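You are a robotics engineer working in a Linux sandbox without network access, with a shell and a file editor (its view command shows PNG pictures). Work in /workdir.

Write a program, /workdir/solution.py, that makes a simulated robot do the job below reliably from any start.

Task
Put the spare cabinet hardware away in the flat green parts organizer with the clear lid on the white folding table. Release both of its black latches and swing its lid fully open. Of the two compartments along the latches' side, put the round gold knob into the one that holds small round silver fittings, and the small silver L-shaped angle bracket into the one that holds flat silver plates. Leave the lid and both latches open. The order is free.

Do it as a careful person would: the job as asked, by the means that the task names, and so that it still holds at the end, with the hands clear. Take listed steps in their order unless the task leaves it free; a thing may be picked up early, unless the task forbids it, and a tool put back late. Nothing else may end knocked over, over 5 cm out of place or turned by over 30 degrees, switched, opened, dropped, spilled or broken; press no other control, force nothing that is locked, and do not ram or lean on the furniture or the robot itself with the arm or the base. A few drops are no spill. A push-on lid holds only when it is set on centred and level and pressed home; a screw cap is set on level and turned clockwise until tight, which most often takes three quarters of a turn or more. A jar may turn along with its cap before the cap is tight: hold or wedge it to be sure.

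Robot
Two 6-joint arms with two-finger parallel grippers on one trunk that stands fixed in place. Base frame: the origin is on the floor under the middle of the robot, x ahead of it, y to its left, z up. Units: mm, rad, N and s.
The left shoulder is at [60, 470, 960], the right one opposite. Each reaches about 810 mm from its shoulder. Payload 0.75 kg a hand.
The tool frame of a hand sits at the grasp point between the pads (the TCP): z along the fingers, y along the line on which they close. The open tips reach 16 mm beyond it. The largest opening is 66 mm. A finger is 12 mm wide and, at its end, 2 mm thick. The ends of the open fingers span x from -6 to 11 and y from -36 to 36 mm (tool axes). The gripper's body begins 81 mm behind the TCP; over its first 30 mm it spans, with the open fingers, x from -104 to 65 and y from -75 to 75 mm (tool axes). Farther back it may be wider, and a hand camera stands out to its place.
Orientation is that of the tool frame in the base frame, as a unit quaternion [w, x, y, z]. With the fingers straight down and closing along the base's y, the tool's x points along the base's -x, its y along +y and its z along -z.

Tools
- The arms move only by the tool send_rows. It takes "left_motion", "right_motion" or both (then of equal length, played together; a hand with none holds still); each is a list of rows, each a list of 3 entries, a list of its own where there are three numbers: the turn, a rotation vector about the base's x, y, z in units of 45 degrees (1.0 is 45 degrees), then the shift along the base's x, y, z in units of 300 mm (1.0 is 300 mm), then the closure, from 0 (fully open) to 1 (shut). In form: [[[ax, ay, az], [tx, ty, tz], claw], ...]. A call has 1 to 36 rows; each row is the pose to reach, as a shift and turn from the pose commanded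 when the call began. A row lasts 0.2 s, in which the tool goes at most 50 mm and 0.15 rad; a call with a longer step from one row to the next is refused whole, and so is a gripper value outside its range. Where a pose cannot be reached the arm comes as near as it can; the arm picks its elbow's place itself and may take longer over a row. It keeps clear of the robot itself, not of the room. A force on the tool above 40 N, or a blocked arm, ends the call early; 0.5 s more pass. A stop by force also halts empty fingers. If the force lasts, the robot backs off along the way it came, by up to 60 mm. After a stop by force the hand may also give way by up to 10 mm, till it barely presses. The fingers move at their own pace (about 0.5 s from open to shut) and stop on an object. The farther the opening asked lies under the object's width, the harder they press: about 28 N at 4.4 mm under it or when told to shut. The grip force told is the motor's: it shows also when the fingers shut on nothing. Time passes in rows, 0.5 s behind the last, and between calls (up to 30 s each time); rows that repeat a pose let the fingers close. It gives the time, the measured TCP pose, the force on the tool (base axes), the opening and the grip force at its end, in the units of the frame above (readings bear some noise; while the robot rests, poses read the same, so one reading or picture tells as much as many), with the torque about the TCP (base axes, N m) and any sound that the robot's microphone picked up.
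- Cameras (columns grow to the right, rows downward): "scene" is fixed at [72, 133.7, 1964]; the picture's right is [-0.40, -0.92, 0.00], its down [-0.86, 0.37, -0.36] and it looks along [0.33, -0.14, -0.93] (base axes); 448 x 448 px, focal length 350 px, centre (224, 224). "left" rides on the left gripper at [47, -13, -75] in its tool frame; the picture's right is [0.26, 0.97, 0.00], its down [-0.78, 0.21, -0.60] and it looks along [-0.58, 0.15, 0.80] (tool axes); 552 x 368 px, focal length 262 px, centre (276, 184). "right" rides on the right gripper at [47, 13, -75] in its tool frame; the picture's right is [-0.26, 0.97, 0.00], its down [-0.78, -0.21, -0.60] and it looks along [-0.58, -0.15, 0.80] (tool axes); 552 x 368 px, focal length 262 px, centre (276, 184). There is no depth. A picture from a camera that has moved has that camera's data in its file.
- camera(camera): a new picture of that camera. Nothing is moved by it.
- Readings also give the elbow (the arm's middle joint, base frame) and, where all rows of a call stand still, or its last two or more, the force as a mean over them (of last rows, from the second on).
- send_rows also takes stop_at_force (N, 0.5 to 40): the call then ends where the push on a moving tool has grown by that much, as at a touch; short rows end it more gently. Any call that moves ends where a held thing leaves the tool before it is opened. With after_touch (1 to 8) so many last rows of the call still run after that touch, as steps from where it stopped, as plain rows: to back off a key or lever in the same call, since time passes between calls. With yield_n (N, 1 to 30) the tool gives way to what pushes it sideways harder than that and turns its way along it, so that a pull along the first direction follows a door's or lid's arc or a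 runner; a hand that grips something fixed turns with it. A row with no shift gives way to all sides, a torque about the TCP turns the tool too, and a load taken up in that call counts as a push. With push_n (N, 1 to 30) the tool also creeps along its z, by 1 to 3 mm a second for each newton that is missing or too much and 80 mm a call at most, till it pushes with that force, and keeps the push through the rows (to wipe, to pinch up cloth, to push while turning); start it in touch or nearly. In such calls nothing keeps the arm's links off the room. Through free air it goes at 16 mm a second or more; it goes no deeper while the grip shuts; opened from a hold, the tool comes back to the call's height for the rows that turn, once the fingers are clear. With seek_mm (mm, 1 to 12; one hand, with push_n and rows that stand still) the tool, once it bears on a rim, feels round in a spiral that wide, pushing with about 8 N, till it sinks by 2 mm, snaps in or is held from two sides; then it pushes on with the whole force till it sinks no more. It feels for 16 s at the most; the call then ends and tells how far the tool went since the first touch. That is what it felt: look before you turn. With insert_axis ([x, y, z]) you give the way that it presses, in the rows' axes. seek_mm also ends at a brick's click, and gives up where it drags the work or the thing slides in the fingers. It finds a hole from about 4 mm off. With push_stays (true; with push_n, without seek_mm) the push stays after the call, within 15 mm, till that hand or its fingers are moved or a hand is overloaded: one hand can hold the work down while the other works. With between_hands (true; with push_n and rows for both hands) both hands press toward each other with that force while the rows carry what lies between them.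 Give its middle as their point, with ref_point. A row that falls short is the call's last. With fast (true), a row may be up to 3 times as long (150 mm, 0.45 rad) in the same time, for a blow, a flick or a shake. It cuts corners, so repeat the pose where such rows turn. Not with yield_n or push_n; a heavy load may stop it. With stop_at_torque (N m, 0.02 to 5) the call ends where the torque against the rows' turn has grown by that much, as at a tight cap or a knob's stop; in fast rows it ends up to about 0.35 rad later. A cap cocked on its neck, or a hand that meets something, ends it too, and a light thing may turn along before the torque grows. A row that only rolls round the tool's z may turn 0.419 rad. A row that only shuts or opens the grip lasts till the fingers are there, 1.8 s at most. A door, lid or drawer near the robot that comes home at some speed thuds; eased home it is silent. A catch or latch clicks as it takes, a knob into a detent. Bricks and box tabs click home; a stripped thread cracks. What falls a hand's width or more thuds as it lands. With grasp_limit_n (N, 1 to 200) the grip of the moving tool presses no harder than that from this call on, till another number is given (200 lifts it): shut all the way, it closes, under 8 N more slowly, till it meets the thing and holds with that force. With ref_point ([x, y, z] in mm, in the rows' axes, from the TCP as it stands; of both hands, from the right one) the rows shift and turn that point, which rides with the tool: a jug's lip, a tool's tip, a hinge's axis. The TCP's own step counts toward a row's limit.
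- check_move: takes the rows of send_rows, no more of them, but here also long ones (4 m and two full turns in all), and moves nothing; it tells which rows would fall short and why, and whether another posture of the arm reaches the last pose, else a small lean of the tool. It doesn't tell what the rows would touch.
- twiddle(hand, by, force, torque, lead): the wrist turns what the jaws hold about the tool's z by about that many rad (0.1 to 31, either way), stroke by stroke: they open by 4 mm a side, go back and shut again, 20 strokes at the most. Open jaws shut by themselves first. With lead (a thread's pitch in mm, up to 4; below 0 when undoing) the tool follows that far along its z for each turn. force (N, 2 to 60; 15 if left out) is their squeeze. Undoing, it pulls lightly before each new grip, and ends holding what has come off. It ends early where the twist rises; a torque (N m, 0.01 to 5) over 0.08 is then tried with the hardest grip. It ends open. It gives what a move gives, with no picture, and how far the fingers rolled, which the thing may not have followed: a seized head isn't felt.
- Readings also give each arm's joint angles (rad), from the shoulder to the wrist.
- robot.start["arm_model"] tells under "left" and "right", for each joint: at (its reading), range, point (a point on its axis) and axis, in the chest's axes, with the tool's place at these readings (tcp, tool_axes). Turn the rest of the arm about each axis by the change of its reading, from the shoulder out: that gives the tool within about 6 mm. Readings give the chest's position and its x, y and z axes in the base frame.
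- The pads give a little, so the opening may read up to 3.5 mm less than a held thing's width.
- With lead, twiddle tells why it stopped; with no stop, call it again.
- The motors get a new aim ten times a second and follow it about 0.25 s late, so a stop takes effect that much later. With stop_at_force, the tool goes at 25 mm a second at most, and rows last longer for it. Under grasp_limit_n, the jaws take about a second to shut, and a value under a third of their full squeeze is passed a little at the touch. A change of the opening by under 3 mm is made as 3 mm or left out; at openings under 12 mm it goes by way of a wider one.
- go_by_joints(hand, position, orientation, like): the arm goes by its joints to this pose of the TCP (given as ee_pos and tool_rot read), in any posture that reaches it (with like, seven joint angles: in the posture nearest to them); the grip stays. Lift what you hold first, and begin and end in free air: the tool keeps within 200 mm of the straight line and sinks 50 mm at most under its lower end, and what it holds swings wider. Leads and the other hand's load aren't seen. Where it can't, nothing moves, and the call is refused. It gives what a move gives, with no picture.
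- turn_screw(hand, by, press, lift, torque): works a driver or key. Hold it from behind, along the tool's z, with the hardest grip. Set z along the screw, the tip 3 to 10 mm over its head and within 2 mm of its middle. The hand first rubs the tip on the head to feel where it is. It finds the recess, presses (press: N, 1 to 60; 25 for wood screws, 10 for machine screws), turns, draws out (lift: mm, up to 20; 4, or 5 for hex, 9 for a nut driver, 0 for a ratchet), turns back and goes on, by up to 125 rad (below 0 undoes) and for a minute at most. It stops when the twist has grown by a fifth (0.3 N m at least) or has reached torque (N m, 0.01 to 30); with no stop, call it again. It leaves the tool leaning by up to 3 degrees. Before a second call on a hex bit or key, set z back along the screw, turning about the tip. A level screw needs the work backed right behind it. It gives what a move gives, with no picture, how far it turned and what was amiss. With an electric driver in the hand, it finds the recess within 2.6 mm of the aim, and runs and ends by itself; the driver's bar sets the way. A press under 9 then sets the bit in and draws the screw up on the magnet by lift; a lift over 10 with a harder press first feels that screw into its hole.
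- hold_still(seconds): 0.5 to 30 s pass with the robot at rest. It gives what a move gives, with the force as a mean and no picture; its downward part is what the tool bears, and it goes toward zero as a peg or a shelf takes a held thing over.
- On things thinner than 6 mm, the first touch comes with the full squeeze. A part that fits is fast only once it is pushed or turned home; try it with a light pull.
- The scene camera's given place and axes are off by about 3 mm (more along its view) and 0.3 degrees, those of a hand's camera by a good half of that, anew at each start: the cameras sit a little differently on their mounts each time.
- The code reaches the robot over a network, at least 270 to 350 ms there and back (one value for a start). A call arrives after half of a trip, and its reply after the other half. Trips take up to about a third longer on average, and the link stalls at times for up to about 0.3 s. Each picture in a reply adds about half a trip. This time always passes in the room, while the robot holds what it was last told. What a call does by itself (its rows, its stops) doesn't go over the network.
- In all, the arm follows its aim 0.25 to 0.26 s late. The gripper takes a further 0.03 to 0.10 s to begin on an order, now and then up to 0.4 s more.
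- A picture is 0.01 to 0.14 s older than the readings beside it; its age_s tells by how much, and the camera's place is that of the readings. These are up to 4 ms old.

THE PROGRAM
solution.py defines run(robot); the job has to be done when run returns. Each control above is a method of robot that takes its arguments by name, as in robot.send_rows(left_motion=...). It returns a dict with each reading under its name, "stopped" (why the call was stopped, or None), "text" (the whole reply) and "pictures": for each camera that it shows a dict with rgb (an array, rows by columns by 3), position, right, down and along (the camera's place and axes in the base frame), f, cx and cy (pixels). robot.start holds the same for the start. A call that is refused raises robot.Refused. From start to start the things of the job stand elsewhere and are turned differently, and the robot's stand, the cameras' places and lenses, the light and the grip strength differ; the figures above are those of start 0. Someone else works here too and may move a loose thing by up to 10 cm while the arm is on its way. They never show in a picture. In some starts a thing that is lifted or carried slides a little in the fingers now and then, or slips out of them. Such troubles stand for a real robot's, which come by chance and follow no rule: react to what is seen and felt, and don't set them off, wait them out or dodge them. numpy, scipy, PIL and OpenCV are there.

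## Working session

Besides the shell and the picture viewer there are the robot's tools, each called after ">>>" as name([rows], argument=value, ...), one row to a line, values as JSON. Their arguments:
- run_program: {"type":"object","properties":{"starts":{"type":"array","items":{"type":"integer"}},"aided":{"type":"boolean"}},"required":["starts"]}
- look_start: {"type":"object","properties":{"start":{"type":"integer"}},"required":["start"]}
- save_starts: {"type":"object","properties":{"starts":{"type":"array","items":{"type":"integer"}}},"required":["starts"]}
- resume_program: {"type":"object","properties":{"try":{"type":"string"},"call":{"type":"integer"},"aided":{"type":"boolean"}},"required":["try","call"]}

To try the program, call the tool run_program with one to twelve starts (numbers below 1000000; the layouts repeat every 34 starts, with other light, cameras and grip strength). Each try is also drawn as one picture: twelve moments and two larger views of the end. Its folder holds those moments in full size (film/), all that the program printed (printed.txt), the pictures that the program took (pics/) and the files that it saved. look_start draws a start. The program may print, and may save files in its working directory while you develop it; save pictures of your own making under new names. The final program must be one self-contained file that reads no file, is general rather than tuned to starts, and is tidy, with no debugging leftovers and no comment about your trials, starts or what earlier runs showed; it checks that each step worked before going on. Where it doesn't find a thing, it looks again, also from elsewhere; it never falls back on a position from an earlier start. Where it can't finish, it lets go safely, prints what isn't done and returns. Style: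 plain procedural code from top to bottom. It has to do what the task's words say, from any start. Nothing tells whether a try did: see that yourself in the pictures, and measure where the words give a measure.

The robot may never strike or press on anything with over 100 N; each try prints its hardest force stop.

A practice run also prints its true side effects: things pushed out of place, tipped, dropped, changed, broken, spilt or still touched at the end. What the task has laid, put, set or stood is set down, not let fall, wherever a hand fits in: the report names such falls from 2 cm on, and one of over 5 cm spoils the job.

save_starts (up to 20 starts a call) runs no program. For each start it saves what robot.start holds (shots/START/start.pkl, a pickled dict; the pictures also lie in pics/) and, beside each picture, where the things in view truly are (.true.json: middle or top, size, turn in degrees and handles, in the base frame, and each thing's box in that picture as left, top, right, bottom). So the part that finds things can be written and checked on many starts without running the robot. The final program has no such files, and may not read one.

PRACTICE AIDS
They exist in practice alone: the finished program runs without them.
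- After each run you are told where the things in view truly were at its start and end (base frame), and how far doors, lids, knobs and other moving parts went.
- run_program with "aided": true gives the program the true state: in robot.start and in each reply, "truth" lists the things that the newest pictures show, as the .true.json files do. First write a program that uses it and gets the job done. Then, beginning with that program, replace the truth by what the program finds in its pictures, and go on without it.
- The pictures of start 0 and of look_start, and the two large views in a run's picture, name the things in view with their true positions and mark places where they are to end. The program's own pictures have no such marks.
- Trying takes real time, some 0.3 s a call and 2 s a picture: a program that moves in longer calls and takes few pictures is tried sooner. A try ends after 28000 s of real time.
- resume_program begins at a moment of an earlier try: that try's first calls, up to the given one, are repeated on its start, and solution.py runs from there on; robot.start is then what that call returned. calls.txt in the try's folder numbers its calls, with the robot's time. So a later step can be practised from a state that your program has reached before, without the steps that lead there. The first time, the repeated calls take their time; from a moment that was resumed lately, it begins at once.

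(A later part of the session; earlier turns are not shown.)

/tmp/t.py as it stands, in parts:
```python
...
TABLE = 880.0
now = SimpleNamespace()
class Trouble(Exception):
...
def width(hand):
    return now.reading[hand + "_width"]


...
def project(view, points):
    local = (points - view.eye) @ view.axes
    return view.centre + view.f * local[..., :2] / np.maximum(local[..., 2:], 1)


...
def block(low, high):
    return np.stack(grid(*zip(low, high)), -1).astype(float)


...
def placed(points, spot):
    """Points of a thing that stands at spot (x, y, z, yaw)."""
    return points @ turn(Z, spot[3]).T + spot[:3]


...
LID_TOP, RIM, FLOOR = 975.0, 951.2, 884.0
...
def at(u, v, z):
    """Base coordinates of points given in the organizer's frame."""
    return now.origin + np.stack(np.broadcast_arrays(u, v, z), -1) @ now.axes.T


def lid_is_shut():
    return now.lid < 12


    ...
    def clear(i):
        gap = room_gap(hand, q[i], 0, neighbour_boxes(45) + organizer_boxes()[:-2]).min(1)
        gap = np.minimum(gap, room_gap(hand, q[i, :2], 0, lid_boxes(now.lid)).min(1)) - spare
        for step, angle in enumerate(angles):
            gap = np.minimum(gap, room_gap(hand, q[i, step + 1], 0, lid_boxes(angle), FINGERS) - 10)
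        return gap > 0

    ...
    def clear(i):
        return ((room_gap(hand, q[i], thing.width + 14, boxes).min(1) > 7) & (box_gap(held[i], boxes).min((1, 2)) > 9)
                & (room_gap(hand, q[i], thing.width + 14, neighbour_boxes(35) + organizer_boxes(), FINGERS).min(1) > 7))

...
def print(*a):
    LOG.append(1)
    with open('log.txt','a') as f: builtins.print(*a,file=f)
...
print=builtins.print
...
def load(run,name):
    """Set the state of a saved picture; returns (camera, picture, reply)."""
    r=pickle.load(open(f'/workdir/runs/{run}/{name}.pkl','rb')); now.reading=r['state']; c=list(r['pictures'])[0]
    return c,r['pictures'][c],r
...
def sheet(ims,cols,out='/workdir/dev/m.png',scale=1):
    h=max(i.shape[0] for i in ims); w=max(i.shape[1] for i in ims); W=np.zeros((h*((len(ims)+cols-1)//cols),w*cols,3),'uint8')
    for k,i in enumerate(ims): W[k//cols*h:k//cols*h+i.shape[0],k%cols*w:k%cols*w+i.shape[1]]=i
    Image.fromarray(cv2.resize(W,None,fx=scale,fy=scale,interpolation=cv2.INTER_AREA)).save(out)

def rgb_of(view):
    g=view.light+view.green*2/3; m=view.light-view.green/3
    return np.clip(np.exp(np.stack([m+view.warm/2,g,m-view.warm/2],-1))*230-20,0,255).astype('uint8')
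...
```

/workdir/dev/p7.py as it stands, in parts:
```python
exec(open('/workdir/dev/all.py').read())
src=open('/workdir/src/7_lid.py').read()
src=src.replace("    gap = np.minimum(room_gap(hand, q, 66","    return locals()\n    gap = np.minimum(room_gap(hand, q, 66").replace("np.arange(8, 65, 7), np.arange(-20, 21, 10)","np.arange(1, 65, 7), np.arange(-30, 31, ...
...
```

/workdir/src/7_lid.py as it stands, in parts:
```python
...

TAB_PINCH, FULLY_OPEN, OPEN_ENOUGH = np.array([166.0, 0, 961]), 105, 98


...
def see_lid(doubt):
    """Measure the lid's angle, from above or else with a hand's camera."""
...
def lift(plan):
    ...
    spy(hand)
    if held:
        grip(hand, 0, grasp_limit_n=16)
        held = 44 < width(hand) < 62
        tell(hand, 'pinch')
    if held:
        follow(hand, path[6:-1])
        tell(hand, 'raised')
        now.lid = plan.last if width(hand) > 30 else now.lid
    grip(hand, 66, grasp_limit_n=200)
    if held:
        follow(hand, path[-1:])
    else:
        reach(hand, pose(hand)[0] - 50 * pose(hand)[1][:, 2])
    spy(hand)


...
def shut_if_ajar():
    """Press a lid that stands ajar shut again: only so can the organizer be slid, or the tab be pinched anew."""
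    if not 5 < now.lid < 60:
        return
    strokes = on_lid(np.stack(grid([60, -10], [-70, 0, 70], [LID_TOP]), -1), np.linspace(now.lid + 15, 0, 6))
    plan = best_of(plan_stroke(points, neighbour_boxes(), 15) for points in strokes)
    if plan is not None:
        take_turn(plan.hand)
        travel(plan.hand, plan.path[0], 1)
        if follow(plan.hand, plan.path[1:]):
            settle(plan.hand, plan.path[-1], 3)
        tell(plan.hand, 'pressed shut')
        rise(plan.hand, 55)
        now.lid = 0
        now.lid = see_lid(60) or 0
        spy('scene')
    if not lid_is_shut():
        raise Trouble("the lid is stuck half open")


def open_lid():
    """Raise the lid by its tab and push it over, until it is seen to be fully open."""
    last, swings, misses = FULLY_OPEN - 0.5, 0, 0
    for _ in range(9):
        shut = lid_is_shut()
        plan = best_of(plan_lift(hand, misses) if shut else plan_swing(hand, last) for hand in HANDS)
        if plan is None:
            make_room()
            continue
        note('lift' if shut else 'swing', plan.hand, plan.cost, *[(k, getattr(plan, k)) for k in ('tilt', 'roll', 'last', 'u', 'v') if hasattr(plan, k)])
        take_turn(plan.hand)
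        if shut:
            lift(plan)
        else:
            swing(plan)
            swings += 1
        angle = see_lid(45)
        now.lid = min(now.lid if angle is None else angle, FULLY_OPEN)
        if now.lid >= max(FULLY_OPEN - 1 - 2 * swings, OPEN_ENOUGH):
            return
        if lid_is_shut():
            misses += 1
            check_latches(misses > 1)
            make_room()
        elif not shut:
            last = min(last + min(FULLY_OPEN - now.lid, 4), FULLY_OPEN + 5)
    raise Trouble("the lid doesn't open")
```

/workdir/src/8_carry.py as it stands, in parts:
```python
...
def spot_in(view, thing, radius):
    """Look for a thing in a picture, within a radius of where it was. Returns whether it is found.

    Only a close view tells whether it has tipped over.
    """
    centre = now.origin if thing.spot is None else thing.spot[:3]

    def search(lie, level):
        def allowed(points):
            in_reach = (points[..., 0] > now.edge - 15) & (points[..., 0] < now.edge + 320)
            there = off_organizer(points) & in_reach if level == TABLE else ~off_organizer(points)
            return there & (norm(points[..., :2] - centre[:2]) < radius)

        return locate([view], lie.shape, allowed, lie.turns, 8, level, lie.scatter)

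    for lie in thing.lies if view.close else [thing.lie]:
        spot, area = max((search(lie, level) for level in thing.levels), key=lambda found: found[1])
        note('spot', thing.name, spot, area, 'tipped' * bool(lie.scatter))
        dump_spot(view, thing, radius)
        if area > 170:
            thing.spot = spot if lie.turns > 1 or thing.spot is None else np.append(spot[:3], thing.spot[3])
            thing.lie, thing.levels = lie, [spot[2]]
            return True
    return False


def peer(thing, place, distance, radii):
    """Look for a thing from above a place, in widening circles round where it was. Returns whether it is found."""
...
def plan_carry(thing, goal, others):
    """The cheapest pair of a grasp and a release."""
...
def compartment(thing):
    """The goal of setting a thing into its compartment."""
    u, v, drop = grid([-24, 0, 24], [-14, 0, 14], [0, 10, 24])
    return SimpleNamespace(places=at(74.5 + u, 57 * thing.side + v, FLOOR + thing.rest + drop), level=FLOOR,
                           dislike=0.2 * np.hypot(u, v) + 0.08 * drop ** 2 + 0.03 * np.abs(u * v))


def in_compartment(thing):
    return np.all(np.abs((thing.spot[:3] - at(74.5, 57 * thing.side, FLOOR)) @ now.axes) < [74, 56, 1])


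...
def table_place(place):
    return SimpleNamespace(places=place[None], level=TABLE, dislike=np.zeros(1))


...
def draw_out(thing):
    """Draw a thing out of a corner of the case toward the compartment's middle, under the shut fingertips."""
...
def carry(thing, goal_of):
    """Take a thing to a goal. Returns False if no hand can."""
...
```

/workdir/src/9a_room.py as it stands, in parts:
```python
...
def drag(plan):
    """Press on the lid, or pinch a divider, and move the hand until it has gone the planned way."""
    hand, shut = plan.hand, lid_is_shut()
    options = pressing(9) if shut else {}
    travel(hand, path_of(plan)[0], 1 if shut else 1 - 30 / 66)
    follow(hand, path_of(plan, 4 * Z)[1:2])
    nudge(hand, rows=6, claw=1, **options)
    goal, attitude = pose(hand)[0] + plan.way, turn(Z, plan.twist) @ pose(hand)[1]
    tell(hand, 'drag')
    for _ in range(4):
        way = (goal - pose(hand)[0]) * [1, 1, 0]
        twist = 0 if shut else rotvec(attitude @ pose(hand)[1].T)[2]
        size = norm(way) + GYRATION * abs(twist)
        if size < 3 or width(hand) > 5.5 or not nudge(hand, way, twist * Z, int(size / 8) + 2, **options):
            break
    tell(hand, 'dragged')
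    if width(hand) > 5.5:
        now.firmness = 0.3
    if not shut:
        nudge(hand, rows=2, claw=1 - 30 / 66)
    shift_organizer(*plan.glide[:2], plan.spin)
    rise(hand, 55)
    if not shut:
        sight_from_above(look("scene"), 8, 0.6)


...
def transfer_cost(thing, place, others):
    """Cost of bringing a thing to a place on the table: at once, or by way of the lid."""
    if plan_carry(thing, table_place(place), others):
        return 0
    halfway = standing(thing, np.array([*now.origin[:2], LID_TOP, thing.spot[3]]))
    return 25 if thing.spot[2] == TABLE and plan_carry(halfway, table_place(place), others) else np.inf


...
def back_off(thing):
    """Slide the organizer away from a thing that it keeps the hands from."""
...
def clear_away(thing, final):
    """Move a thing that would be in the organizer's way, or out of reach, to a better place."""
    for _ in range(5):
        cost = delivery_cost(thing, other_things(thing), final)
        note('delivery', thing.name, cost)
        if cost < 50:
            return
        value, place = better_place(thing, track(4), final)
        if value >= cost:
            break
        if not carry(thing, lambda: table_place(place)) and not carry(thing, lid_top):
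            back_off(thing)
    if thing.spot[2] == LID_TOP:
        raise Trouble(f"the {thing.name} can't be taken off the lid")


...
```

>>> run_program(starts=[1023,1057,1091,1046,1038,1036], aided=true)

```text
start 1023: the program ran to its end; ended at 582 s after 307 calls; force stops 0; side effects: none; picture: runs/052_start1023/film.png
truly, at the start (base frame, mm): organizer left latch middle [600.0, -196.0, 957.0], turned to 0.0 degrees (shut 0.0, open 60.0); organizer right latch middle [518.0, -96.0, 957.0], turned to 0.0 degrees (shut 0.0, open 60.0); organizer lid middle [437.0, -246.0, 970.0], turned to -0.0 degrees (shut 0.0, open 105.0); brass cabinet knob middle [444.0, 15.0, 893.0], turned -28.0 degrees; organizer's front right compartment top [458.0, -155.0, 884.0], turned 131.0 degrees; angle bracket middle [345.0, 3.0, 900.0], turned -180.0 degrees; organizer's front left compartment top [531.0, -243.0, 884.0], turned 131.0 degrees; impact driver middle [430.0, -500.0, 1018.0], turned 10.0 degrees; impact driver chuck middle [509.0, -486.0, 1071.0], turned to 0.0 degrees (shut 0.0, open 360.0); impact driver battery middle [435.0, -499.0, 908.0], turned 10.0 degrees; door damper middle [390.0, -364.0, 891.0], turned 131.0 degrees; plinth clip pack middle [450.0, 390.0, 896.0], turned 0.0 degrees; impact driver battery release catch middle [494.0, -489.0, 908.0], turned to -0.0 degrees (shut 0.0, open 14.0); green parts cup middle [370.0, 260.0, 935.0], turned -90.0 degrees; fluted dowel middle [330.0, -291.0, 889.0], turned 134.0 degrees; door damper middle [439.0, -324.0, 891.0], turned 133.0 degrees
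truly, at the end (base frame, mm): organizer left latch middle [588.0, -77.0, 941.0], turned to 60.0 degrees (shut 0.0, open 60.0); organizer right latch middle [475.0, -14.0, 941.0], turned to 60.0 degrees (shut 0.0, open 60.0); organizer lid middle [335.0, -399.0, 1105.0], turned to 105.0 degrees (shut 0.0, open 105.0); brass cabinet knob middle [428.0, -117.0, 897.0], turned 98.0 degrees; organizer's front right compartment top [427.0, -115.0, 884.0], turned 153.0 degrees; angle bracket middle [530.0, -174.0, 909.0], turned -158.0 degrees; organizer's front left compartment top [527.0, -171.0, 884.0], turned 153.0 degrees; impact driver middle [430.0, -500.0, 1018.0], turned 10.0 degrees; impact driver chuck middle [509.0, -486.0, 1071.0], turned to 0.0 degrees (shut 0.0, open 360.0); twist drill bit middle [350.0, -670.0, 884.0], turned -90.0 degrees; impact driver battery middle [435.0, -499.0, 908.0], turned 10.0 degrees; impact driver battery release catch middle [494.0, -489.0, 908.0], turned to -0.0 degrees (shut 0.0, open 14.0); lid middle [600.0, -690.0, 1120.0], turned -90.0 degrees; plinth clip pack middle [450.0, 390.0, 896.0], turned 0.0 degrees; fluted dowel middle [357.0, -288.0, 889.0], turned 155.0 degrees; door damper middle [441.0, -336.0, 891.0], turned 153.0 degrees
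truly, parts that move: organizer left latch turns from 0 (shut) to 60 (open) degrees: 0 at the start, 0 to 60 on the way, 60 at the end; organizer right latch turns from 0 (shut) to 60 (open) degrees: 0 at the start, 0 to 60 on the way, 60 at the end; organizer lid turns from 0 (shut) to 105 (open) degrees: -0 at the start, -0 to 105 on the way, 105 at the end; impact driver chuck turns from 0 (shut) to 360 (open) degrees: 0 at the start, 0 to 0 on the way, 0 at the end; impact driver battery release catch turns from 0 (shut) to 14 (open) degrees: -0 at the start, -0 to -0 on the way, -0 at the end; impact driver direction switch slides from 0 (shut) to 7 (open) mm: 0 at the start, 0 to 0 on the way, 0 at the end; impact driver trigger slides from 0 (shut) to 8 (open) mm: -0 at the start, -0 to -0 on the way, -0 at the end
cpu 99 t 576

start 1057: the program ran to its end; ended at 1831 s after 920 calls; force stops 0; side effects: none; picture: runs/052_start1057/film.png
truly, at the start (base frame, mm): organizer left latch middle [600.0, -196.0, 957.0], turned to 0.0 degrees (shut 0.0, open 60.0); organizer right latch middle [518.0, -96.0, 957.0], turned to 0.0 degrees (shut 0.0, open 60.0); organizer lid middle [437.0, -246.0, 970.0], turned to -0.0 degrees (shut 0.0, open 105.0); brass cabinet knob middle [444.0, 15.0, 893.0], turned -28.0 degrees; organizer's front right compartment top [458.0, -155.0, 884.0], turned 131.0 degrees; angle bracket middle [345.0, 3.0, 900.0], turned -180.0 degrees; organizer's front left compartment top [531.0, -243.0, 884.0], turned 131.0 degrees; impact driver middle [430.0, -500.0, 1018.0], turned 10.0 degrees; impact driver chuck middle [509.0, -486.0, 1071.0], turned to 0.0 degrees (shut 0.0, open 360.0); impact driver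 battery middle [435.0, -499.0, 908.0], turned 10.0 degrees; door damper middle [390.0, -364.0, 891.0], turned 131.0 degrees; plinth clip pack middle [450.0, 390.0, 896.0], turned 0.0 degrees; impact driver battery release catch middle [494.0, -489.0, 908.0], turned to -0.0 degrees (shut 0.0, open 14.0); green parts cup middle [370.0, 260.0, 935.0], turned -90.0 degrees; fluted dowel middle [330.0, -291.0, 889.0], turned 134.0 degrees; door damper middle [439.0, -324.0, 891.0], turned 133.0 degrees
truly, at the end (base frame, mm): organizer left latch middle [613.0, -93.0, 941.0], turned to 60.0 degrees (shut 0.0, open 60.0); organizer right latch middle [502.0, -24.0, 941.0], turned to 60.0 degrees (shut 0.0, open 60.0); organizer lid middle [345.0, -399.0, 1106.0], turned to 104.1 degrees (shut 0.0, open 105.0); brass cabinet knob middle [453.0, -120.0, 897.0], turned 98.0 degrees; organizer's front right compartment top [450.0, -123.0, 884.0], turned 150.0 degrees; angle bracket middle [554.0, -178.0, 906.0], turned -17.0 degrees; organizer's front left compartment top [547.0, -183.0, 884.0], turned 150.0 degrees; impact driver middle [430.0, -501.0, 1018.0], turned 10.0 degrees; impact driver chuck middle [509.0, -487.0, 1071.0], turned to 0.0 degrees (shut 0.0, open 360.0); twist drill bit middle [350.0, -670.0, 884.0], turned -90.0 degrees; impact driver battery middle [435.0, -500.0, 908.0], turned 10.0 degrees; impact driver battery release catch middle [494.0, -489.0, 908.0], turned to -0.0 degrees (shut 0.0, open 14.0); lid middle [600.0, -690.0, 1120.0], turned -90.0 degrees; plinth clip pack middle [450.0, 390.0, 896.0], turned 0.0 degrees; fluted dowel middle [369.0, -286.0, 889.0], turned 152.0 degrees; door damper middle [460.0, -345.0, 891.0], turned 150.0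 degrees
truly, parts that move: organizer left latch turns from 0 (shut) to 60 (open) degrees: 0 at the start, 0 to 60 on the way, 60 at the end; organizer right latch turns from 0 (shut) to 60 (open) degrees: 0 at the start, 0 to 60 on the way, 60 at the end; organizer lid turns from 0 (shut) to 105 (open) degrees: -0 at the start, -0 to 105 on the way, 104.1 at the end; impact driver chuck turns from 0 (shut) to 360 (open) degrees: 0 at the start, 0 to 0 on the way, 0 at the end; impact driver battery release catch turns from 0 (shut) to 14 (open) degrees: -0 at the start, -0 to -0 on the way, -0 at the end; blue drill direction switch slides from 0 (shut) to 7 (open) mm: 0 at the start, 0 to 0 on the way, 0 at the end
Setback: the lid doesn't open.
cpu 312 t 1824

start 1091: the program ran to its end; ended at 601 s after 302 calls; force stops 0; side effects: none; picture: runs/052_start1091/film.png
truly, at the start (base frame, mm): organizer left latch middle [600.0, -196.0, 957.0], turned to 0.0 degrees (shut 0.0, open 60.0); organizer right latch middle [518.0, -96.0, 957.0], turned to 0.0 degrees (shut 0.0, open 60.0); organizer lid middle [437.0, -246.0, 970.0], turned to -0.0 degrees (shut 0.0, open 105.0); brass cabinet knob middle [444.0, 15.0, 893.0], turned -28.0 degrees; organizer's front right compartment top [458.0, -155.0, 884.0], turned 131.0 degrees; angle bracket middle [345.0, 3.0, 900.0], turned -180.0 degrees; organizer's front left compartment top [531.0, -243.0, 884.0], turned 131.0 degrees; impact driver middle [430.0, -500.0, 1018.0], turned 10.0 degrees; impact driver chuck middle [509.0, -486.0, 1071.0], turned to 0.0 degrees (shut 0.0, open 360.0); impact driver battery middle [435.0, -499.0, 908.0], turned 10.0 degrees; door damper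 middle [390.0, -364.0, 891.0], turned 131.0 degrees; plinth clip pack middle [450.0, 390.0, 896.0], turned 0.0 degrees; impact driver battery release catch middle [494.0, -489.0, 908.0], turned to -0.0 degrees (shut 0.0, open 14.0); green parts cup middle [370.0, 260.0, 935.0], turned -90.0 degrees; fluted dowel middle [330.0, -291.0, 889.0], turned 134.0 degrees; door damper middle [439.0, -324.0, 891.0], turned 133.0 degrees
truly, at the end (base frame, mm): organizer left latch middle [578.0, -86.0, 941.0], turned to 60.0 degrees (shut 0.0, open 60.0); organizer right latch middle [467.0, -18.0, 941.0], turned to 60.0 degrees (shut 0.0, open 60.0); organizer lid middle [312.0, -396.0, 1105.0], turned to 105.0 degrees (shut 0.0, open 105.0); brass cabinet knob middle [421.0, -117.0, 897.0], turned 124.0 degrees; organizer's front right compartment top [416.0, -117.0, 884.0], turned 151.0 degrees; angle bracket middle [517.0, -182.0, 907.0], turned -169.0 degrees; organizer's front left compartment top [513.0, -176.0, 884.0], turned 151.0 degrees; impact driver middle [430.0, -500.0, 1018.0], turned 10.0 degrees; impact driver chuck middle [509.0, -486.0, 1071.0], turned to 0.0 degrees (shut 0.0, open 360.0); twist drill bit middle [350.0, -670.0, 884.0], turned -90.0 degrees; impact driver battery middle [435.0, -499.0, 908.0], turned 10.0 degrees; impact driver battery release catch middle [494.0, -489.0, 908.0], turned to -0.0 degrees (shut 0.0, open 14.0); lid middle [600.0, -690.0, 1120.0], turned -90.0 degrees; door damper middle [421.0, -337.0, 891.0], turned 150.0 degrees; fluted dowel middle [339.0, -287.0, 889.0], turned 153.0 degrees; fluted dowel middle [299.0, -262.0, 889.0], turned 146.0 degrees
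truly, parts that move: organizer left latch turns from 0 (shut) to 60 (open) degrees: 0 at the start, 0 to 60 on the way, 60 at the end; organizer right latch turns from 0 (shut) to 60 (open) degrees: 0 at the start, 0 to 60 on the way, 60 at the end; organizer lid turns from 0 (shut) to 105 (open) degrees: -0 at the start, -0 to 105 on the way, 105 at the end; impact driver chuck turns from 0 (shut) to 360 (open) degrees: 0 at the start, 0 to 0 on the way, 0 at the end; impact driver battery release catch turns from 0 (shut) to 14 (open) degrees: -0 at the start, -0 to -0 on the way, -0 at the end; impact driver direction switch slides from 0 (shut) to 7 (open) mm: 0 at the start, 0 to 0 on the way, 0 at the end; impact driver trigger slides from 0 (shut) to 8 (open) mm: -0 at the start, -0 to -0 on the way, -0 at the end
cpu 111 t 595

start 1046: the program ran to its end; ended at 984 s after 402 calls; force stops 0; side effects: none; picture: runs/052_start1046/film.png
truly, at the start (base frame, mm): organizer left latch middle [478.0, -144.0, 957.0], turned to 0.0 degrees (shut 0.0, open 60.0); organizer right latch middle [559.0, -43.0, 957.0], turned to 0.0 degrees (shut 0.0, open 60.0); organizer lid middle [395.0, 5.0, 970.0], turned to -0.0 degrees (shut 0.0, open 105.0); brass cabinet knob middle [364.0, 255.0, 893.0], turned -137.0 degrees; angle bracket middle [288.0, 237.0, 900.0], turned 34.0 degrees; organizer's front left compartment top [417.0, -86.0, 884.0], turned 53.0 degrees; green parts cup middle [320.0, 510.0, 935.0], turned -90.0 degrees; lid middle [550.0, -440.0, 1120.0], turned -90.0 degrees; impact driver middle [380.0, -250.0, 1018.0], turned 10.0 degrees; cam fitting middle [304.0, 496.0, 890.0], turned -88.0 degrees; cam fitting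 middle [336.0, 494.0, 890.0], turned -93.0 degrees; cam fitting middle [305.0, 525.0, 890.0], turned -95.0 degrees; cam fitting middle [335.0, 525.0, 890.0], turned -93.0 degrees; carpenter pencil middle [317.0, 430.0, 883.0], turned 0.0 degrees; twist drill bit middle [300.0, -420.0, 884.0], turned -90.0 degrees; impact driver chuck middle [459.0, -236.0, 1071.0], turned to 0.0 degrees (shut 0.0, open 360.0)
truly, at the end (base frame, mm): organizer left latch middle [424.0, -155.0, 941.0], turned to 60.0 degrees (shut 0.0, open 60.0); organizer right latch middle [535.0, -88.0, 944.0], turned to 53.3 degrees (shut 0.0, open 60.0); organizer lid middle [277.0, 227.0, 1105.0], turned to 105.0 degrees (shut 0.0, open 105.0); brass cabinet knob middle [468.0, 10.0, 897.0], turned 33.0 degrees; organizer's front right compartment top [473.0, 3.0, 884.0], turned 32.0 degrees; angle bracket middle [550.0, 641.0, 900.0], turned 39.0 degrees; organizer's front left compartment top [374.0, -54.0, 884.0], turned 32.0 degrees; green parts cup middle [320.0, 510.0, 935.0], turned -90.0 degrees; carpenter pencil middle [318.0, 430.0, 883.0], turned 0.0 degrees; plinth clip pack middle [400.0, 640.0, 896.0], turned 0.0 degrees; impact driver middle [380.0, -250.0, 1018.0], turned 10.0 degrees; cup hinge middle [350.0, 350.0, 888.0], turned -30.0 degrees; water bottle middle [550.0, -440.0, 1001.0], turned -90.0 degrees; hinge pack middle [510.0, 425.0, 919.0], turned 9.0 degrees; impact driver chuck middle [459.0, -236.0, 1071.0], turned to -0.0 degrees (shut 0.0, open 360.0); hinge pack middle [490.0, 402.0, 893.0], turned 1.0 degrees
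truly, parts that move: organizer left latch turns from 0 (shut) to 60 (open) degrees: 0 at the start, 0 to 60 on the way, 60 at the end; organizer right latch turns from 0 (shut) to 60 (open) degrees: 0 at the start, 0 to 60 on the way, 53.3 at the end; organizer lid turns from 0 (shut) to 105 (open) degrees: -0 at the start, -0 to 105 on the way, 105 at the end; impact driver chuck turns from 0 (shut) to 360 (open) degrees: 0 at the start, 0 to 0 on the way, -0 at the end; open hinge carton front flap turns from 0 (shut) to 120 (open) degrees: 62 at the start, 60.3 to 62 on the way, 60.3 at the end; open hinge carton right flap turns from 0 (shut) to 120 (open) degrees: 92 at the start, 92 to 92.1 on the way, 92.1 at the end; impact driver battery release catch turns from 0 (shut) to 14 (open) degrees: -0 at the start, -0 to -0 on the way, -0 at the end; impact driver direction switch slides from 0 (shut) to 7 (open) mm: 0 at the start, 0 to 0 on the way, 0 at the end
Setback: no hand can bring the bracket to its compartment.
Setback: no hand can bring the bracket to its compartment.
Setback: no hand can bring the bracket to its compartment.
Setback: no hand can bring the bracket to its compartment.
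Not done: the bracket isn't put away.
cpu 419 t 981

start 1038: the program ran to its end; ended at 338 s after 211 calls; force stops 0; side effects: none; picture: runs/052_start1038/film.png
truly, at the start (base frame, mm): organizer left latch middle [261.0, 158.0, 957.0], turned to 0.0 degrees (shut 0.0, open 60.0); organizer right latch middle [305.0, 36.0, 957.0], turned to 0.0 degrees (shut 0.0, open 60.0); organizer lid middle [431.0, 151.0, 970.0], turned to -0.0 degrees (shut 0.0, open 105.0); brass cabinet knob middle [459.0, 429.0, 893.0], turned 104.0 degrees; angle bracket middle [381.0, 369.0, 900.0], turned -116.0 degrees; organizer's front left compartment top [342.0, 179.0, 884.0], turned -68.0 degrees; cup hinge middle [400.0, 500.0, 888.0], turned -30.0 degrees; carpenter pencil middle [367.0, 580.0, 883.0], turned 0.0 degrees; green parts cup middle [370.0, 660.0, 935.0], turned -90.0 degrees; cam fitting middle [355.0, 675.0, 890.0], turned -95.0 degrees; twist drill bit middle [350.0, -270.0, 884.0], turned -90.0 degrees; cam fitting middle [385.0, 675.0, 890.0], turned -93.0 degrees; hinge pack middle [540.0, 552.0, 893.0], turned 1.0 degrees; hinge pack middle [560.0, 575.0, 919.0], turned 9.0 degrees; hinge mounting plate middle [363.0, 213.0, 889.0], turned -65.0 degrees; hinge leaflet middle [570.0, 455.0, 880.0], its own corners [[484.0, 490.0, 880.0], [511.0, 384.0, 880.0], [656.0, 420.0, 880.0], [629.0, 526.0, 881.0]], 100% lying open
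truly, at the end (base frame, mm): organizer left latch middle [208.0, 138.0, 941.0], turned to 60.0 degrees (shut 0.0, open 60.0); organizer right latch middle [242.0, 12.0, 941.0], turned to 60.0 degrees (shut 0.0, open 60.0); organizer lid middle [615.0, 180.0, 1105.0], turned to 105.0 degrees (shut 0.0, open 105.0); brass cabinet knob middle [347.0, 44.0, 897.0], turned 57.0 degrees; organizer's front right compartment top [347.0, 49.0, 884.0], turned -73.0 degrees; angle bracket middle [311.0, 163.0, 907.0], turned -140.0 degrees; organizer's front left compartment top [318.0, 159.0, 884.0], turned -73.0 degrees; green parts cup middle [370.0, 660.0, 935.0], turned -90.0 degrees; carpenter pencil middle [367.0, 580.0, 883.0], turned 0.0 degrees; cam fitting middle [355.0, 675.0, 890.0], turned -95.0 degrees; cam fitting middle [385.0, 675.0, 890.0], turned -93.0 degrees; cup hinge middle [400.0, 500.0, 888.0], turned -30.0 degrees; plinth clip pack middle [450.0, 790.0, 896.0], turned 0.0 degrees; hinge pack middle [560.0, 575.0, 919.0], turned 9.0 degrees; hinge pack middle [540.0, 552.0, 893.0], turned 1.0 degrees; twist drill bit middle [350.0, -270.0, 884.0], turned -90.0 degrees
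truly, parts that move: organizer left latch turns from 0 (shut) to 60 (open) degrees: 0 at the start, 0 to 60 on the way, 60 at the end; organizer right latch turns from 0 (shut) to 60 (open) degrees: 0 at the start, 0 to 60 on the way, 60 at the end; organizer lid turns from 0 (shut) to 105 (open) degrees: -0 at the start, -0 to 105 on the way, 105 at the end; impact driver chuck turns from 0 (shut) to 360 (open) degrees: 0 at the start, 0 to 0 on the way, 0 at the end; impact driver direction switch slides from 0 (shut) to 7 (open) mm: 0 at the start, 0 to 0 on the way, 0 at the end; impact driver trigger slides from 0 (shut) to 8 (open) mm: -0 at the start, -0 to -0 on the way, -0 at the end
cpu 29 t 333

start 1036: the program ran to its end; ended at 627 s after 331 calls; force stops 0; side effects: none; picture: runs/052_start1036/film.png
truly, at the start (base frame, mm): organizer left latch middle [571.0, 92.0, 957.0], turned to 0.0 degrees (shut 0.0, open 60.0); organizer right latch middle [441.0, 82.0, 957.0], turned to 0.0 degrees (shut 0.0, open 60.0); organizer lid middle [519.0, -70.0, 970.0], turned to -0.0 degrees (shut 0.0, open 105.0); brass cabinet knob middle [437.0, 180.0, 893.0], turned -3.0 degrees; organizer's front right compartment top [456.0, -1.0, 884.0], turned -173.0 degrees; angle bracket middle [488.0, 138.0, 900.0], turned 66.0 degrees; organizer's front left compartment top [570.0, 8.0, 884.0], turned -173.0 degrees; impact driver middle [480.0, -350.0, 1018.0], turned 10.0 degrees; impact driver direction switch middle [491.0, -352.0, 1039.0], slid to 0.0 (shut 0.0, open 7.0); green parts cup middle [420.0, 410.0, 935.0], turned -90.0 degrees; impact driver trigger middle [513.0, -344.0, 1025.0], slid to -0.0 (shut 0.0, open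 8.0); twist drill bit middle [400.0, -520.0, 884.0], turned -90.0 degrees; cam fitting middle [435.0, 425.0, 890.0], turned -93.0 degrees; impact driver chuck middle [559.0, -336.0, 1071.0], turned to 0.0 degrees (shut 0.0, open 360.0); carpenter pencil middle [417.0, 330.0, 883.0], turned 0.0 degrees; impact driver battery middle [485.0, -349.0, 908.0], turned 10.0 degrees
truly, at the end (base frame, mm): organizer left latch middle [536.0, 141.0, 941.0], turned to 60.0 degrees (shut 0.0, open 60.0); organizer right latch middle [407.0, 126.0, 941.0], turned to 60.0 degrees (shut 0.0, open 60.0); organizer lid middle [519.0, -267.0, 1105.0], turned to 105.0 degrees (shut 0.0, open 105.0); brass cabinet knob middle [434.0, 12.0, 897.0], turned -111.0 degrees; organizer's front right compartment top [428.0, 17.0, 884.0], turned -171.0 degrees; angle bracket middle [552.0, 34.0, 909.0], turned 30.0 degrees; organizer's front left compartment top [541.0, 30.0, 884.0], turned -171.0 degrees; green parts cup middle [420.0, 410.0, 935.0], turned -90.0 degrees; twist drill bit middle [400.0, -520.0, 884.0], turned -90.0 degrees; impact driver middle [480.0, -350.0, 1018.0], turned 10.0 degrees; impact driver chuck middle [559.0, -336.0, 1071.0], turned to 0.0 degrees (shut 0.0, open 360.0); lid middle [650.0, -540.0, 1120.0], turned -90.0 degrees; carpenter pencil middle [418.0, 330.0, 883.0], turned 0.0 degrees; impact driver battery middle [485.0, -349.0, 908.0], turned 10.0 degrees
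truly, parts that move: organizer left latch turns from 0 (shut) to 60 (open) degrees: 0 at the start, 0 to 60 on the way, 60 at the end; organizer right latch turns from 0 (shut) to 60 (open) degrees: 0 at the start, 0 to 60 on the way, 60 at the end; organizer lid turns from 0 (shut) to 105 (open) degrees: -0 at the start, -0 to 105 on the way, 105 at the end; impact driver direction switch slides from 0 (shut) to 7 (open) mm: 0 at the start, 0 to 0 on the way, 0 at the end; impact driver trigger slides from 0 (shut) to 8 (open) mm: -0 at the start, -0 to -0 on the way, -0 at the end; impact driver chuck turns from 0 (shut) to 360 (open) degrees: 0 at the start, 0 to 0 on the way, 0 at the end; impact driver battery release catch turns from 0 (shut) to 14 (open) degrees: -0 at the start, -0 to -0 on the way, -0 at the end; open hinge carton front flap turns from 0 (shut) to 120 (open) degrees: 61.3 at the start, 60.8 to 61.3 on the way, 60.8 at the end
cpu 163 t 622
```

```bash
cd /workdir; for s in 1023 1091 1038 1036; do echo == $s; grep -E "MODE|lift |raised|lid angle|swing|swung|pressed shut" runs/052_start$s/log.txt | cut -c1-130; done; echo == 1057; grep -E "MODE|lift |raised|lid angle|swing|swung|pressed shut|Setback" runs/052_start1057/log.txt | cut -c1-110 | head -24;  grep -A3 "^raised" runs/052_start1057/log.txt | grep TRUE | cut -c1-100
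```

```text
== 1023
    MODE natural
    lift left 21.24 ('last', np.float64(20.0))
raised left t 347.5 tip [ 137.5    1.1 1058.2] F [-21.4, 22.7, -11.8] w 59.9   
    lid angle 16.00 0.85 16.00 0.85
    swing right 26.57
swung 104.1 right t 369.8 tip [-228.8   85.7 1224.1] F [2.7, 12.3, 4.6] w 0.0   
    lid angle 104.09 1.00 104.09 1.00
    lid angle 104.09 1.00 104.09 1.00
== 1091
    MODE low
    lift left 9.65 ('last', np.float64(15.0))
raised left t 321.4 tip [ 145.2    0.7 1029.3] F [-23.0, 24.6, -11.0] w 59.6   
    lid angle 12.00 0.66 12.00 0.66
    swing right 26.87
swung 103.9 right t 343.2 tip [-228.7   84.6 1227. ] F [2.0, 12.9, 7.4] w 0.0   
    lid angle 64.43 0.55 64.43 0.55
    lid angle 103.93 0.92 103.93 0.92
    lid angle 104.43 1.00 104.43 1.00
== 1038
    MODE deny
    lift left 1.44 ('last', np.float64(36.0))
raised left t 160.2 tip [  97.     2.9 1138.6] F [-9.4, 17.8, -15.3] w 58.1   
    lid angle 36.50 0.95 36.50 0.95
pressed shut left t 179.9 tip [-11.8 -69.2 978.4] F [10.4, -8.1, 20.3] w 0.0   
    lid angle 0.00 0.90 0.00 0.90
    lift left 2.00 ('last', np.float64(36.0))
raised left t 212.8 tip [  95.2    1.9 1139.4] F [-6.7, 18.4, -14.9] w 58.0   
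    lid angle 36.50 0.93 36.50 0.93
    swing left 21.32
swung 103.7 left t 232.8 tip [-226.9  -82.5 1224.4] F [-23.5, -1.1, -6.9] w 0.0   
    lid angle 104.19 0.97 104.19 0.97
    lid angle 104.19 0.96 104.19 0.96
== 1036
    MODE deny
    lift left 7.81 ('last', np.float64(28.0))
raised left t 404.3 tip [ 119.5   -2.7 1098.3] F [-21.6, 13.7, -12.2] w 60.0   
    lid angle 27.00 0.90 27.00 0.90
pressed shut right t 420.9 tip [-11.6  68.7 977.1] F [7.7, 6.9, 20.9] w 0.0   
    lid angle 0.00 0.93 0.00 0.93
    lift left 8.00 ('last', np.float64(28.0))
raised left t 478.5 tip [ 120.6   -3.6 1098.4] F [-20.3, 13.6, -13.3] w 60.0   
    lid angle 27.00 0.91 27.00 0.91
    swing right 23.11
swung 103.8 right t 500.6 tip [-227.9   84.7 1225.5] F [6.4, 12.9, 1.0] w 0.0   
    lid angle 104.84 1.00 104.84 1.00
    lid angle 105.34 1.00 105.34 1.00
== 1057
    MODE low
    lift left 8.07 ('last', np.float64(15.0))
raised left t 302.7 tip [ 146.1    0.3 1030.7] F [-21.9, 24.1, -10.9] w 59.8   
    lid angle 6.50 0.68 6.50 0.68
pressed shut right t 318.6 tip [ 58.3  -1.4 974.7] F [8.2, 6.1, 20.9] w 0.0   
    lid angle 0.00 0.88 0.00 0.88
    lift left 13.64 ('last', np.float64(15.0))
raised left t 362.0 tip [ 145.2   -2.6 1031.1] F [-19.9, 21.5, -9.0] w 60.3   
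    lid angle 7.00 0.72 6.50 0.72
pressed shut right t 393.6 tip [ 59.4  -1.8 974.8] F [9.2, 5.8, 19.6] w 0.0   
    lid angle 0.00 0.90 0.00 0.90
    lift left 10.29 ('last', np.float64(15.0))
raised left t 440.2 tip [ 146.    -0.8 1032.2] F [-18.9, 23.0, -8.7] w 59.8   
    lid angle 9.50 0.72 9.50 0.72
pressed shut right t 473.2 tip [ 58.   -1.6 973.9] F [15.8, 10.8, 10.0] w 0.0   
    lid angle 0.00 0.90 0.00 0.90
    lift left 14.55 ('last', np.float64(15.0))
raised left t 515.0 tip [ 147.5   -0.4 1028.6] F [-21.7, 24.7, -10.5] w 59.8   
    lid angle 6.50 0.69 6.50 0.69
pressed shut right t 546.1 tip [ 59.   -0.9 974. ] F [8.7, 5.4, 19.4] w 0.0   
    lid angle 0.00 0.88 0.00 0.88
    lift left 23.37 ('last', np.float64(15.0))
raised left t 593.3 tip [ 147.9   -3.1 1031.9] F [-18.7, 23.5, -10.2] w 60.6   
    lid angle 9.00 0.75 5.50 0.76
      TRUE left latch 60 right latch 60 lid 14 moved [-4.  30.4] 49.6
      TRUE left latch 60 right latch 60 lid 14 moved [-2.3 20. ] 52.4
      TRUE left latch 60 right latch 60 lid 13 moved [-5.5 16.1] 52.4
      TRUE left latch 60 right latch 60 lid 13 moved [-7.9 14.1] 53.0
      TRUE left latch 60 right latch 60 lid 12 moved [-2.8  3.9] 56.4
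      TRUE left latch 60 right latch 60 lid 13 moved [-2.2 -7.6] 60.5
      TRUE left latch 60 right latch 60 lid 13 moved [-2.8 24.3] 50.7
      TRUE left latch 60 right latch 60 lid 13 moved [ 3.3 14.9] 54.7
      TRUE left latch 60 right latch 60 lid 15 moved [ 1.9 14.8] 54.7
      TRUE left latch 60 right latch 60 lid 13 moved [7.8 5.2] 59.9
      TRUE left latch 60 right latch 60 lid 13 moved [6.3 0.2] 61.7
      TRUE left latch 60 right latch 60 lid 12 moved [ 10.  -13.4] 65.2
```

```bash
cd /workdir; grep -n -E "MODE|spot br|best pose|delivery|better|carry|^put|gripped|LOST|HELD|Setback|home|swung|pressed shut" runs/052_start1046/log.txt | cut -c1-130 | head -80
```

```text
8:    spot bracket [290.1 243.7 880.    0.7] 484.84 
9:    best pose 156.18 [-73.    7.5   0. ] -56.00
10:    delivery knob 200
14:    better place knob 21.44 [477. 525. 880.]
15:    carry knob left 2.03 0.00 [477. 525. 880.   1.]
19:gripped left t 86.1 tip [-187.8  175.8  888.7] F [12.8, -7.5, -0.3] w 28.6   
20:put left t 97.2 tip [-261.6  448.   889.7] F [3.9, 0.5, 16.9] w 28.8   
23:    delivery knob 12.45
24:    delivery bracket inf
26:    better place bracket 44.88 [522. 585. 880.]
27:    carry bracket left 5.06 16.00 [522.  585.  880.    0.7]
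28:    spot bracket [290.6 241.7 880.    0.6] 651.96 
29:    spot bracket [288.9 240.  880.    0.6] 572.47 
31:gripped left t 126.5 tip [-230.9   90.6  890.7] F [-6.7, 7.5, 1.5] w 1.5   
32:put left t 137.9 tip [-266.4  504.   891.3] F [0.6, 1.6, 5.7] w 1.5   
34:    spot bracket [517.2 587.5 880.    0.7] 753.30 
35:    delivery bracket 12.03
99:    spot bracket [522.1 592.9 880.    0.8] 383.94 
100:    best pose 137.53 [-73.    7.5   0. ] -56.00
101:    delivery knob 12.52
102:    delivery bracket 12.72
165:    spot bracket [523.1 592.3 880.    0.9] 418.45 
166:    best pose 104.41 [-73.    7.5   0. ] -56.00
167:    delivery knob 12.55
168:    delivery bracket 12.83
182:    MODE deny
197:pressed shut left t 630.2 tip [-11.5 -68.6 974.1] F [3.5, -5.4, 19.3] w 0.0   
203:    spot bracket [522.1 592.3 880.    0.9] 444.51 
204:    best pose 88.27 [-73.1   8.5   0. ] -57.18
205:    delivery knob 12.52
206:    delivery bracket 10.42
223:swung 104.3 left t 702.3 tip [-230.9  -86.5 1228.6] F [2.0, -13.5, 2.6] w 0.0   
231:    spot bracket [520.  592.7 880.    1.7] 442.66 
232:    carry knob left 8.14 16.00 [384.   -2.8 884.    2.1]
236:gripped left t 745.5 tip [-449.5   75.2  886.3] F [12.2, 2.7, 0.1] w 28.3   
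238:put left t 773.2 tip [ 75.5  61.2 890.3] F [11.1, -17.4, -1.6] w 28.2   
241:    carry bracket left 29.11 19.91 [270.5  13.1 884.    4.3]
242:    spot bracket [559.  656.6 880.    2. ] 47.45 
243:    spot bracket [559.  654.1 880.    0.7] 415.59 tipped
244:    best pose inf [-88.4  14.3   0. ] -59.22
246:    best pose inf [-88.4  14.3   0. ] -59.22
248:    best pose inf [-88.4  14.3   0. ] -59.22
250:    best pose inf [-88.4  14.3   0. ] -59.22
252:Setback: no hand can bring the bracket to its compartment.
265:    spot bracket [535.9 627.4 880.    2.6] 652.57 tipped
266:    best pose inf [-88.1  14.8   0. ] -59.17
268:    best pose inf [-88.1  14.8   0. ] -59.17
270:    best pose inf [-88.1  14.8   0. ] -59.17
272:    best pose inf [-88.1  14.8   0. ] -59.17
274:Setback: no hand can bring the bracket to its compartment.
287:    spot bracket [537.6 628.3 880.    2.6] 716.18 tipped
288:    best pose inf [-88.1  14.7   0. ] -59.16
290:    best pose inf [-88.1  14.7   0. ] -59.16
292:    best pose inf [-88.1  14.7   0. ] -59.16
294:    best pose inf [-88.1  14.7   0. ] -59.16
296:Setback: no hand can bring the bracket to its compartment.
309:    spot bracket [536.8 625.9 880.    2.6] 610.63 tipped
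310:    best pose inf [-88.1  14.7   0. ] -59.16
312:    best pose inf [-88.1  14.7   0. ] -59.16
314:    best pose inf [-88.1  14.7   0. ] -59.16
316:    best pose inf [-88.1  14.7   0. ] -59.16
318:Setback: no hand can bring the bracket to its compartment.
331:    home [57.9 68.2  0. ] 59.14
332:    best pose 79.51 [-24.3  17.7   0. ] -20.00
349:    home [35.8 -8.7  0. ] 20.70
```

```bash
cd /workdir; export OMP_NUM_THREADS=1; ls runs/052_start1046/spot*; sed -n 253,265p runs/052_start1046/log.txt | cut -c1-120; cat > dev/w5.py <<'EOF'
import glob,sys
ims=[]
for f in sorted(glob.glob('/workdir/runs/052_start1046/spot*.pkl')):
    n=int(f[-7:-4])
    if not 241<=n<=288: continue
    d=pickle.load(open(f,'rb')); v=SimpleNamespace(**{k:(x.astype('float32') if getattr(x,'size',0)>999 else x) for k,x in d['view'].items()})
    print(n,v.close,d['spot'],d['radius'],d['true'] and (d['true']['centre'],d['true']['yaw']))
    im=rgb_of(v); im=(im*(0.6+0.4*v.clear[...,None])).astype('uint8'); im=cv2.resize(im,(552,368)) if not v.close else im
    cv2.putText(im,str(n),(5,20),0,0.6,(255,255,0),2); ims.append(im)
sheet(ims[::2][:6],3)
EOF
cat src/[0-9]*.py src/x_aid.py src/x_off.py dev/w5.py > /tmp/t.py; python /tmp/t.py
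```

```text
runs/052_start1046/spot008.pkl
runs/052_start1046/spot028.pkl
runs/052_start1046/spot029.pkl
runs/052_start1046/spot034.pkl
runs/052_start1046/spot099.pkl
runs/052_start1046/spot165.pkl
runs/052_start1046/spot203.pkl
runs/052_start1046/spot231.pkl
runs/052_start1046/spot242.pkl
runs/052_start1046/spot243.pkl
runs/052_start1046/spot255.pkl
runs/052_start1046/spot267.pkl
runs/052_start1046/spot279.pkl
Traceback (most recent call last):
  File "solution.py", line 2147, in run
    step()
    ~~~~^^
  File "solution.py", line 2104, in do_job
    put_away(thing)
    ~~~~~~~~^^^^^^^
  File "solution.py", line 2039, in put_away
    raise Trouble(f"no hand can bring the {thing.name} to its compartment")
<run_path>.Trouble: no hand can bring the bracket to its compartment

    above 0.97 [0.1 0.  0.  0.2]
    spot bracket [535.9 627.4 880.    2.6] 652.57 tipped
242 True [520.  592.7 880.    1.7] 110 ([550.0, 641.0, 900.0], 39.0)
243 True [520.  592.7 880.    1.7] 110 ([550.0, 641.0, 900.0], 39.0)
255 False [559.  654.1 880.    0.7] 130 ([550.0, 641.0, 900.0], 39.0)
267 False [535.9 627.4 880.    2.6] 130 ([550.0, 641.0, 900.0], 39.0)
279 False [537.6 628.3 880.    2.6] 130 ([550.0, 641.0, 900.0], 39.0)
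```

View /workdir/dev/m.png

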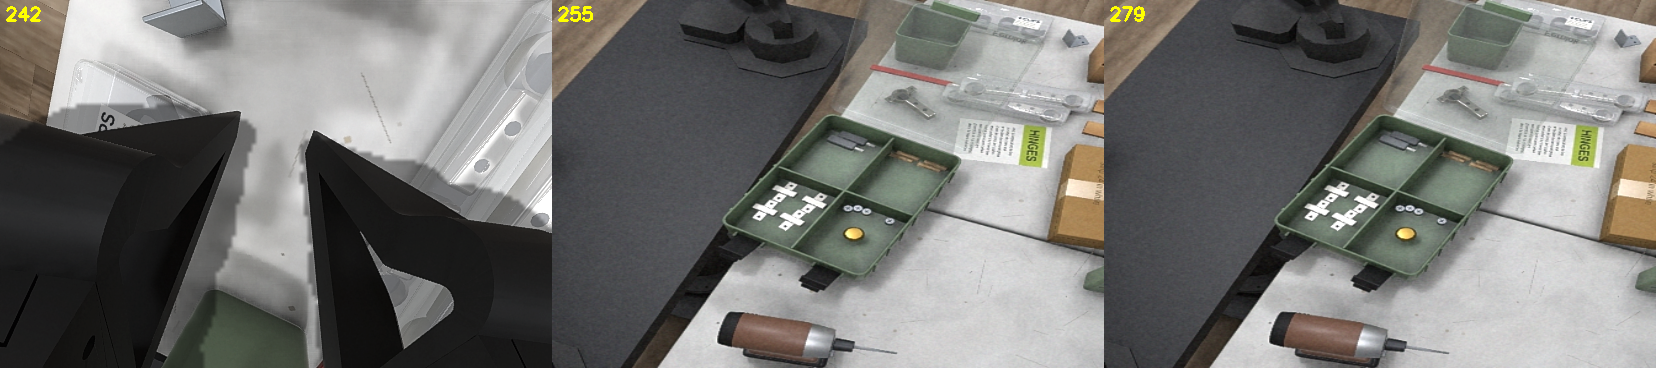

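```bash
cd /workdir; export OMP_NUM_THREADS=1; python - <<'EOF'
def sub(f,a,b,n=1):
    s=open(f).read(); assert s.count(a)==n,(f,a,s.count(a)); open(f,'w').write(s.replace(a,b))
sub('src/8_carry.py','''    Only a close view tells whether it has tipped over.
''','''    Only a close view of the whole thing tells whether it has tipped over.
''')
sub('src/8_carry.py','''        if area > 170:
''','''        whole = np.all(np.abs(project(view, placed(block(lie.low, lie.high), spot)) - view.size / 2) < view.size / 2)
        if area > 170 and (whole or lie is thing.lies[0]):
''')
sub('src/9b_main.py','''    for _ in range(4):
        carried = carry(thing, lambda: compartment(thing))
        if in_compartment(thing):
            now.things = [other for other in now.things if other is not thing]
            return
        if not carried and thing.spot[2] == FLOOR:
            draw_out(thing)
        elif not carried:
            back_off(thing)
''','''    """Carry a thing to its compartment; where no hand can, look at it closely, and then make it easier to get at."""
    for attempt in range(6):
        carried = carry(thing, lambda: compartment(thing))
        if in_compartment(thing):
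            now.things = [other for other in now.things if other is not thing]
            return
        if carried:
            continue
        if attempt == 0:
            peer(thing, thing.spot[:3], 230, [40, 130])
        elif thing.spot[2] == FLOOR:
            draw_out(thing)
        elif attempt % 2:
            clear_away(thing, {})
        else:
            back_off(thing)
''')
sub('src/9a_room.py','''    return 25 if thing.spot[2] == TABLE and plan_carry(halfway, table_place(place), others) else np.inf
''','''    by_lid = lid_is_shut() and thing.spot[2] == TABLE and plan_carry(halfway, table_place(place), others)
    return 25 if by_lid else np.inf
''')
sub('src/9a_room.py','''and not carry(thing, lid_top):''','''and not (lid_is_shut() and carry(thing, lid_top)):''')
sub('src/7_lid.py','now.lid = see_lid(60) or 0','now.lid = see_lid(FULLY_OPEN) or 0')
sub('src/7_lid.py','''        now.lid = plan.last if width(hand) > 30 else now.lid
''','''        now.lid = plan.last if width(hand) > 30 else AJAR
''')
sub('src/7_lid.py','''TAB_PINCH, FULLY_OPEN, OPEN_ENOUGH = np.array([166.0, 0, 961]), 105, 98
''','''TAB_PINCH = np.array([166.0, 0, 961])
AJAR, OPEN_ENOUGH, FULLY_OPEN = 6, 98, 105
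''')
sub('src/7_lid.py','if not 5 < now.lid < 60:','if not AJAR <= now.lid < 60:')
sub('src/7_lid.py','''        angle = see_lid(45)
        now.lid = min(now.lid if angle is None else angle, FULLY_OPEN)
''','''        # The hand tells a small angle better than a picture does, unless the lid has left it.
        angle = see_lid(45)
        if angle is not None and (not shut or abs(angle - now.lid) > 8):
            now.lid = min(angle, FULLY_OPEN)
''')
EOF
sed -n '/^def lift/,/^def plan_swing/p' src/7_lid.py | tail -22; grep -h -A3 "^raised" runs/04*/log.txt runs/052*/log.txt | awk '/^raised/{gsub(/\[|\]/," ");u=$6;z=$8} /TRUE.* lid/{for(i=1;i<=NF;i++)if($i=="lid")printf "%.0f/%s ", atan2(z-954,u+161)*57.3, $(i+1)}'
```

```text
            settle(hand, q, 2.5)
            p, R = true_pose(hand, q)
            held = (p - pose(hand)[0]) @ R[:, 2] < 6
            tell(hand, 'to tab')
    spy(hand)
    if held:
        grip(hand, 0, grasp_limit_n=16)
        held = 44 < width(hand) < 62
        tell(hand, 'pinch')
    if held:
        follow(hand, path[6:-1])
        tell(hand, 'raised')
        now.lid = plan.last if width(hand) > 30 else AJAR
    grip(hand, 66, grasp_limit_n=200)
    if held:
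        follow(hand, path[-1:])
    else:
        reach(hand, pose(hand)[0] - 50 * pose(hand)[1][:, 2])
    spy(hand)


def plan_swing(hand, last=FULLY_OPEN):
36/38 35/36 36/36 36/38 35/36 36/36 36/36 36/36 36/37 35/37 18/22 36/38 27/28 36/36 36/36 19/20 19/19 36/37 19/20 26/-0 27/30 36/36 19/20 27/26 36/36 19/18 27/28 27/28 36/37 36/38 26/26 27/27 14/14 14/14 14/13 14/13 14/12 14/13 14/13 14/13 14/15 13/13 13/13 13/12 14/14 
```

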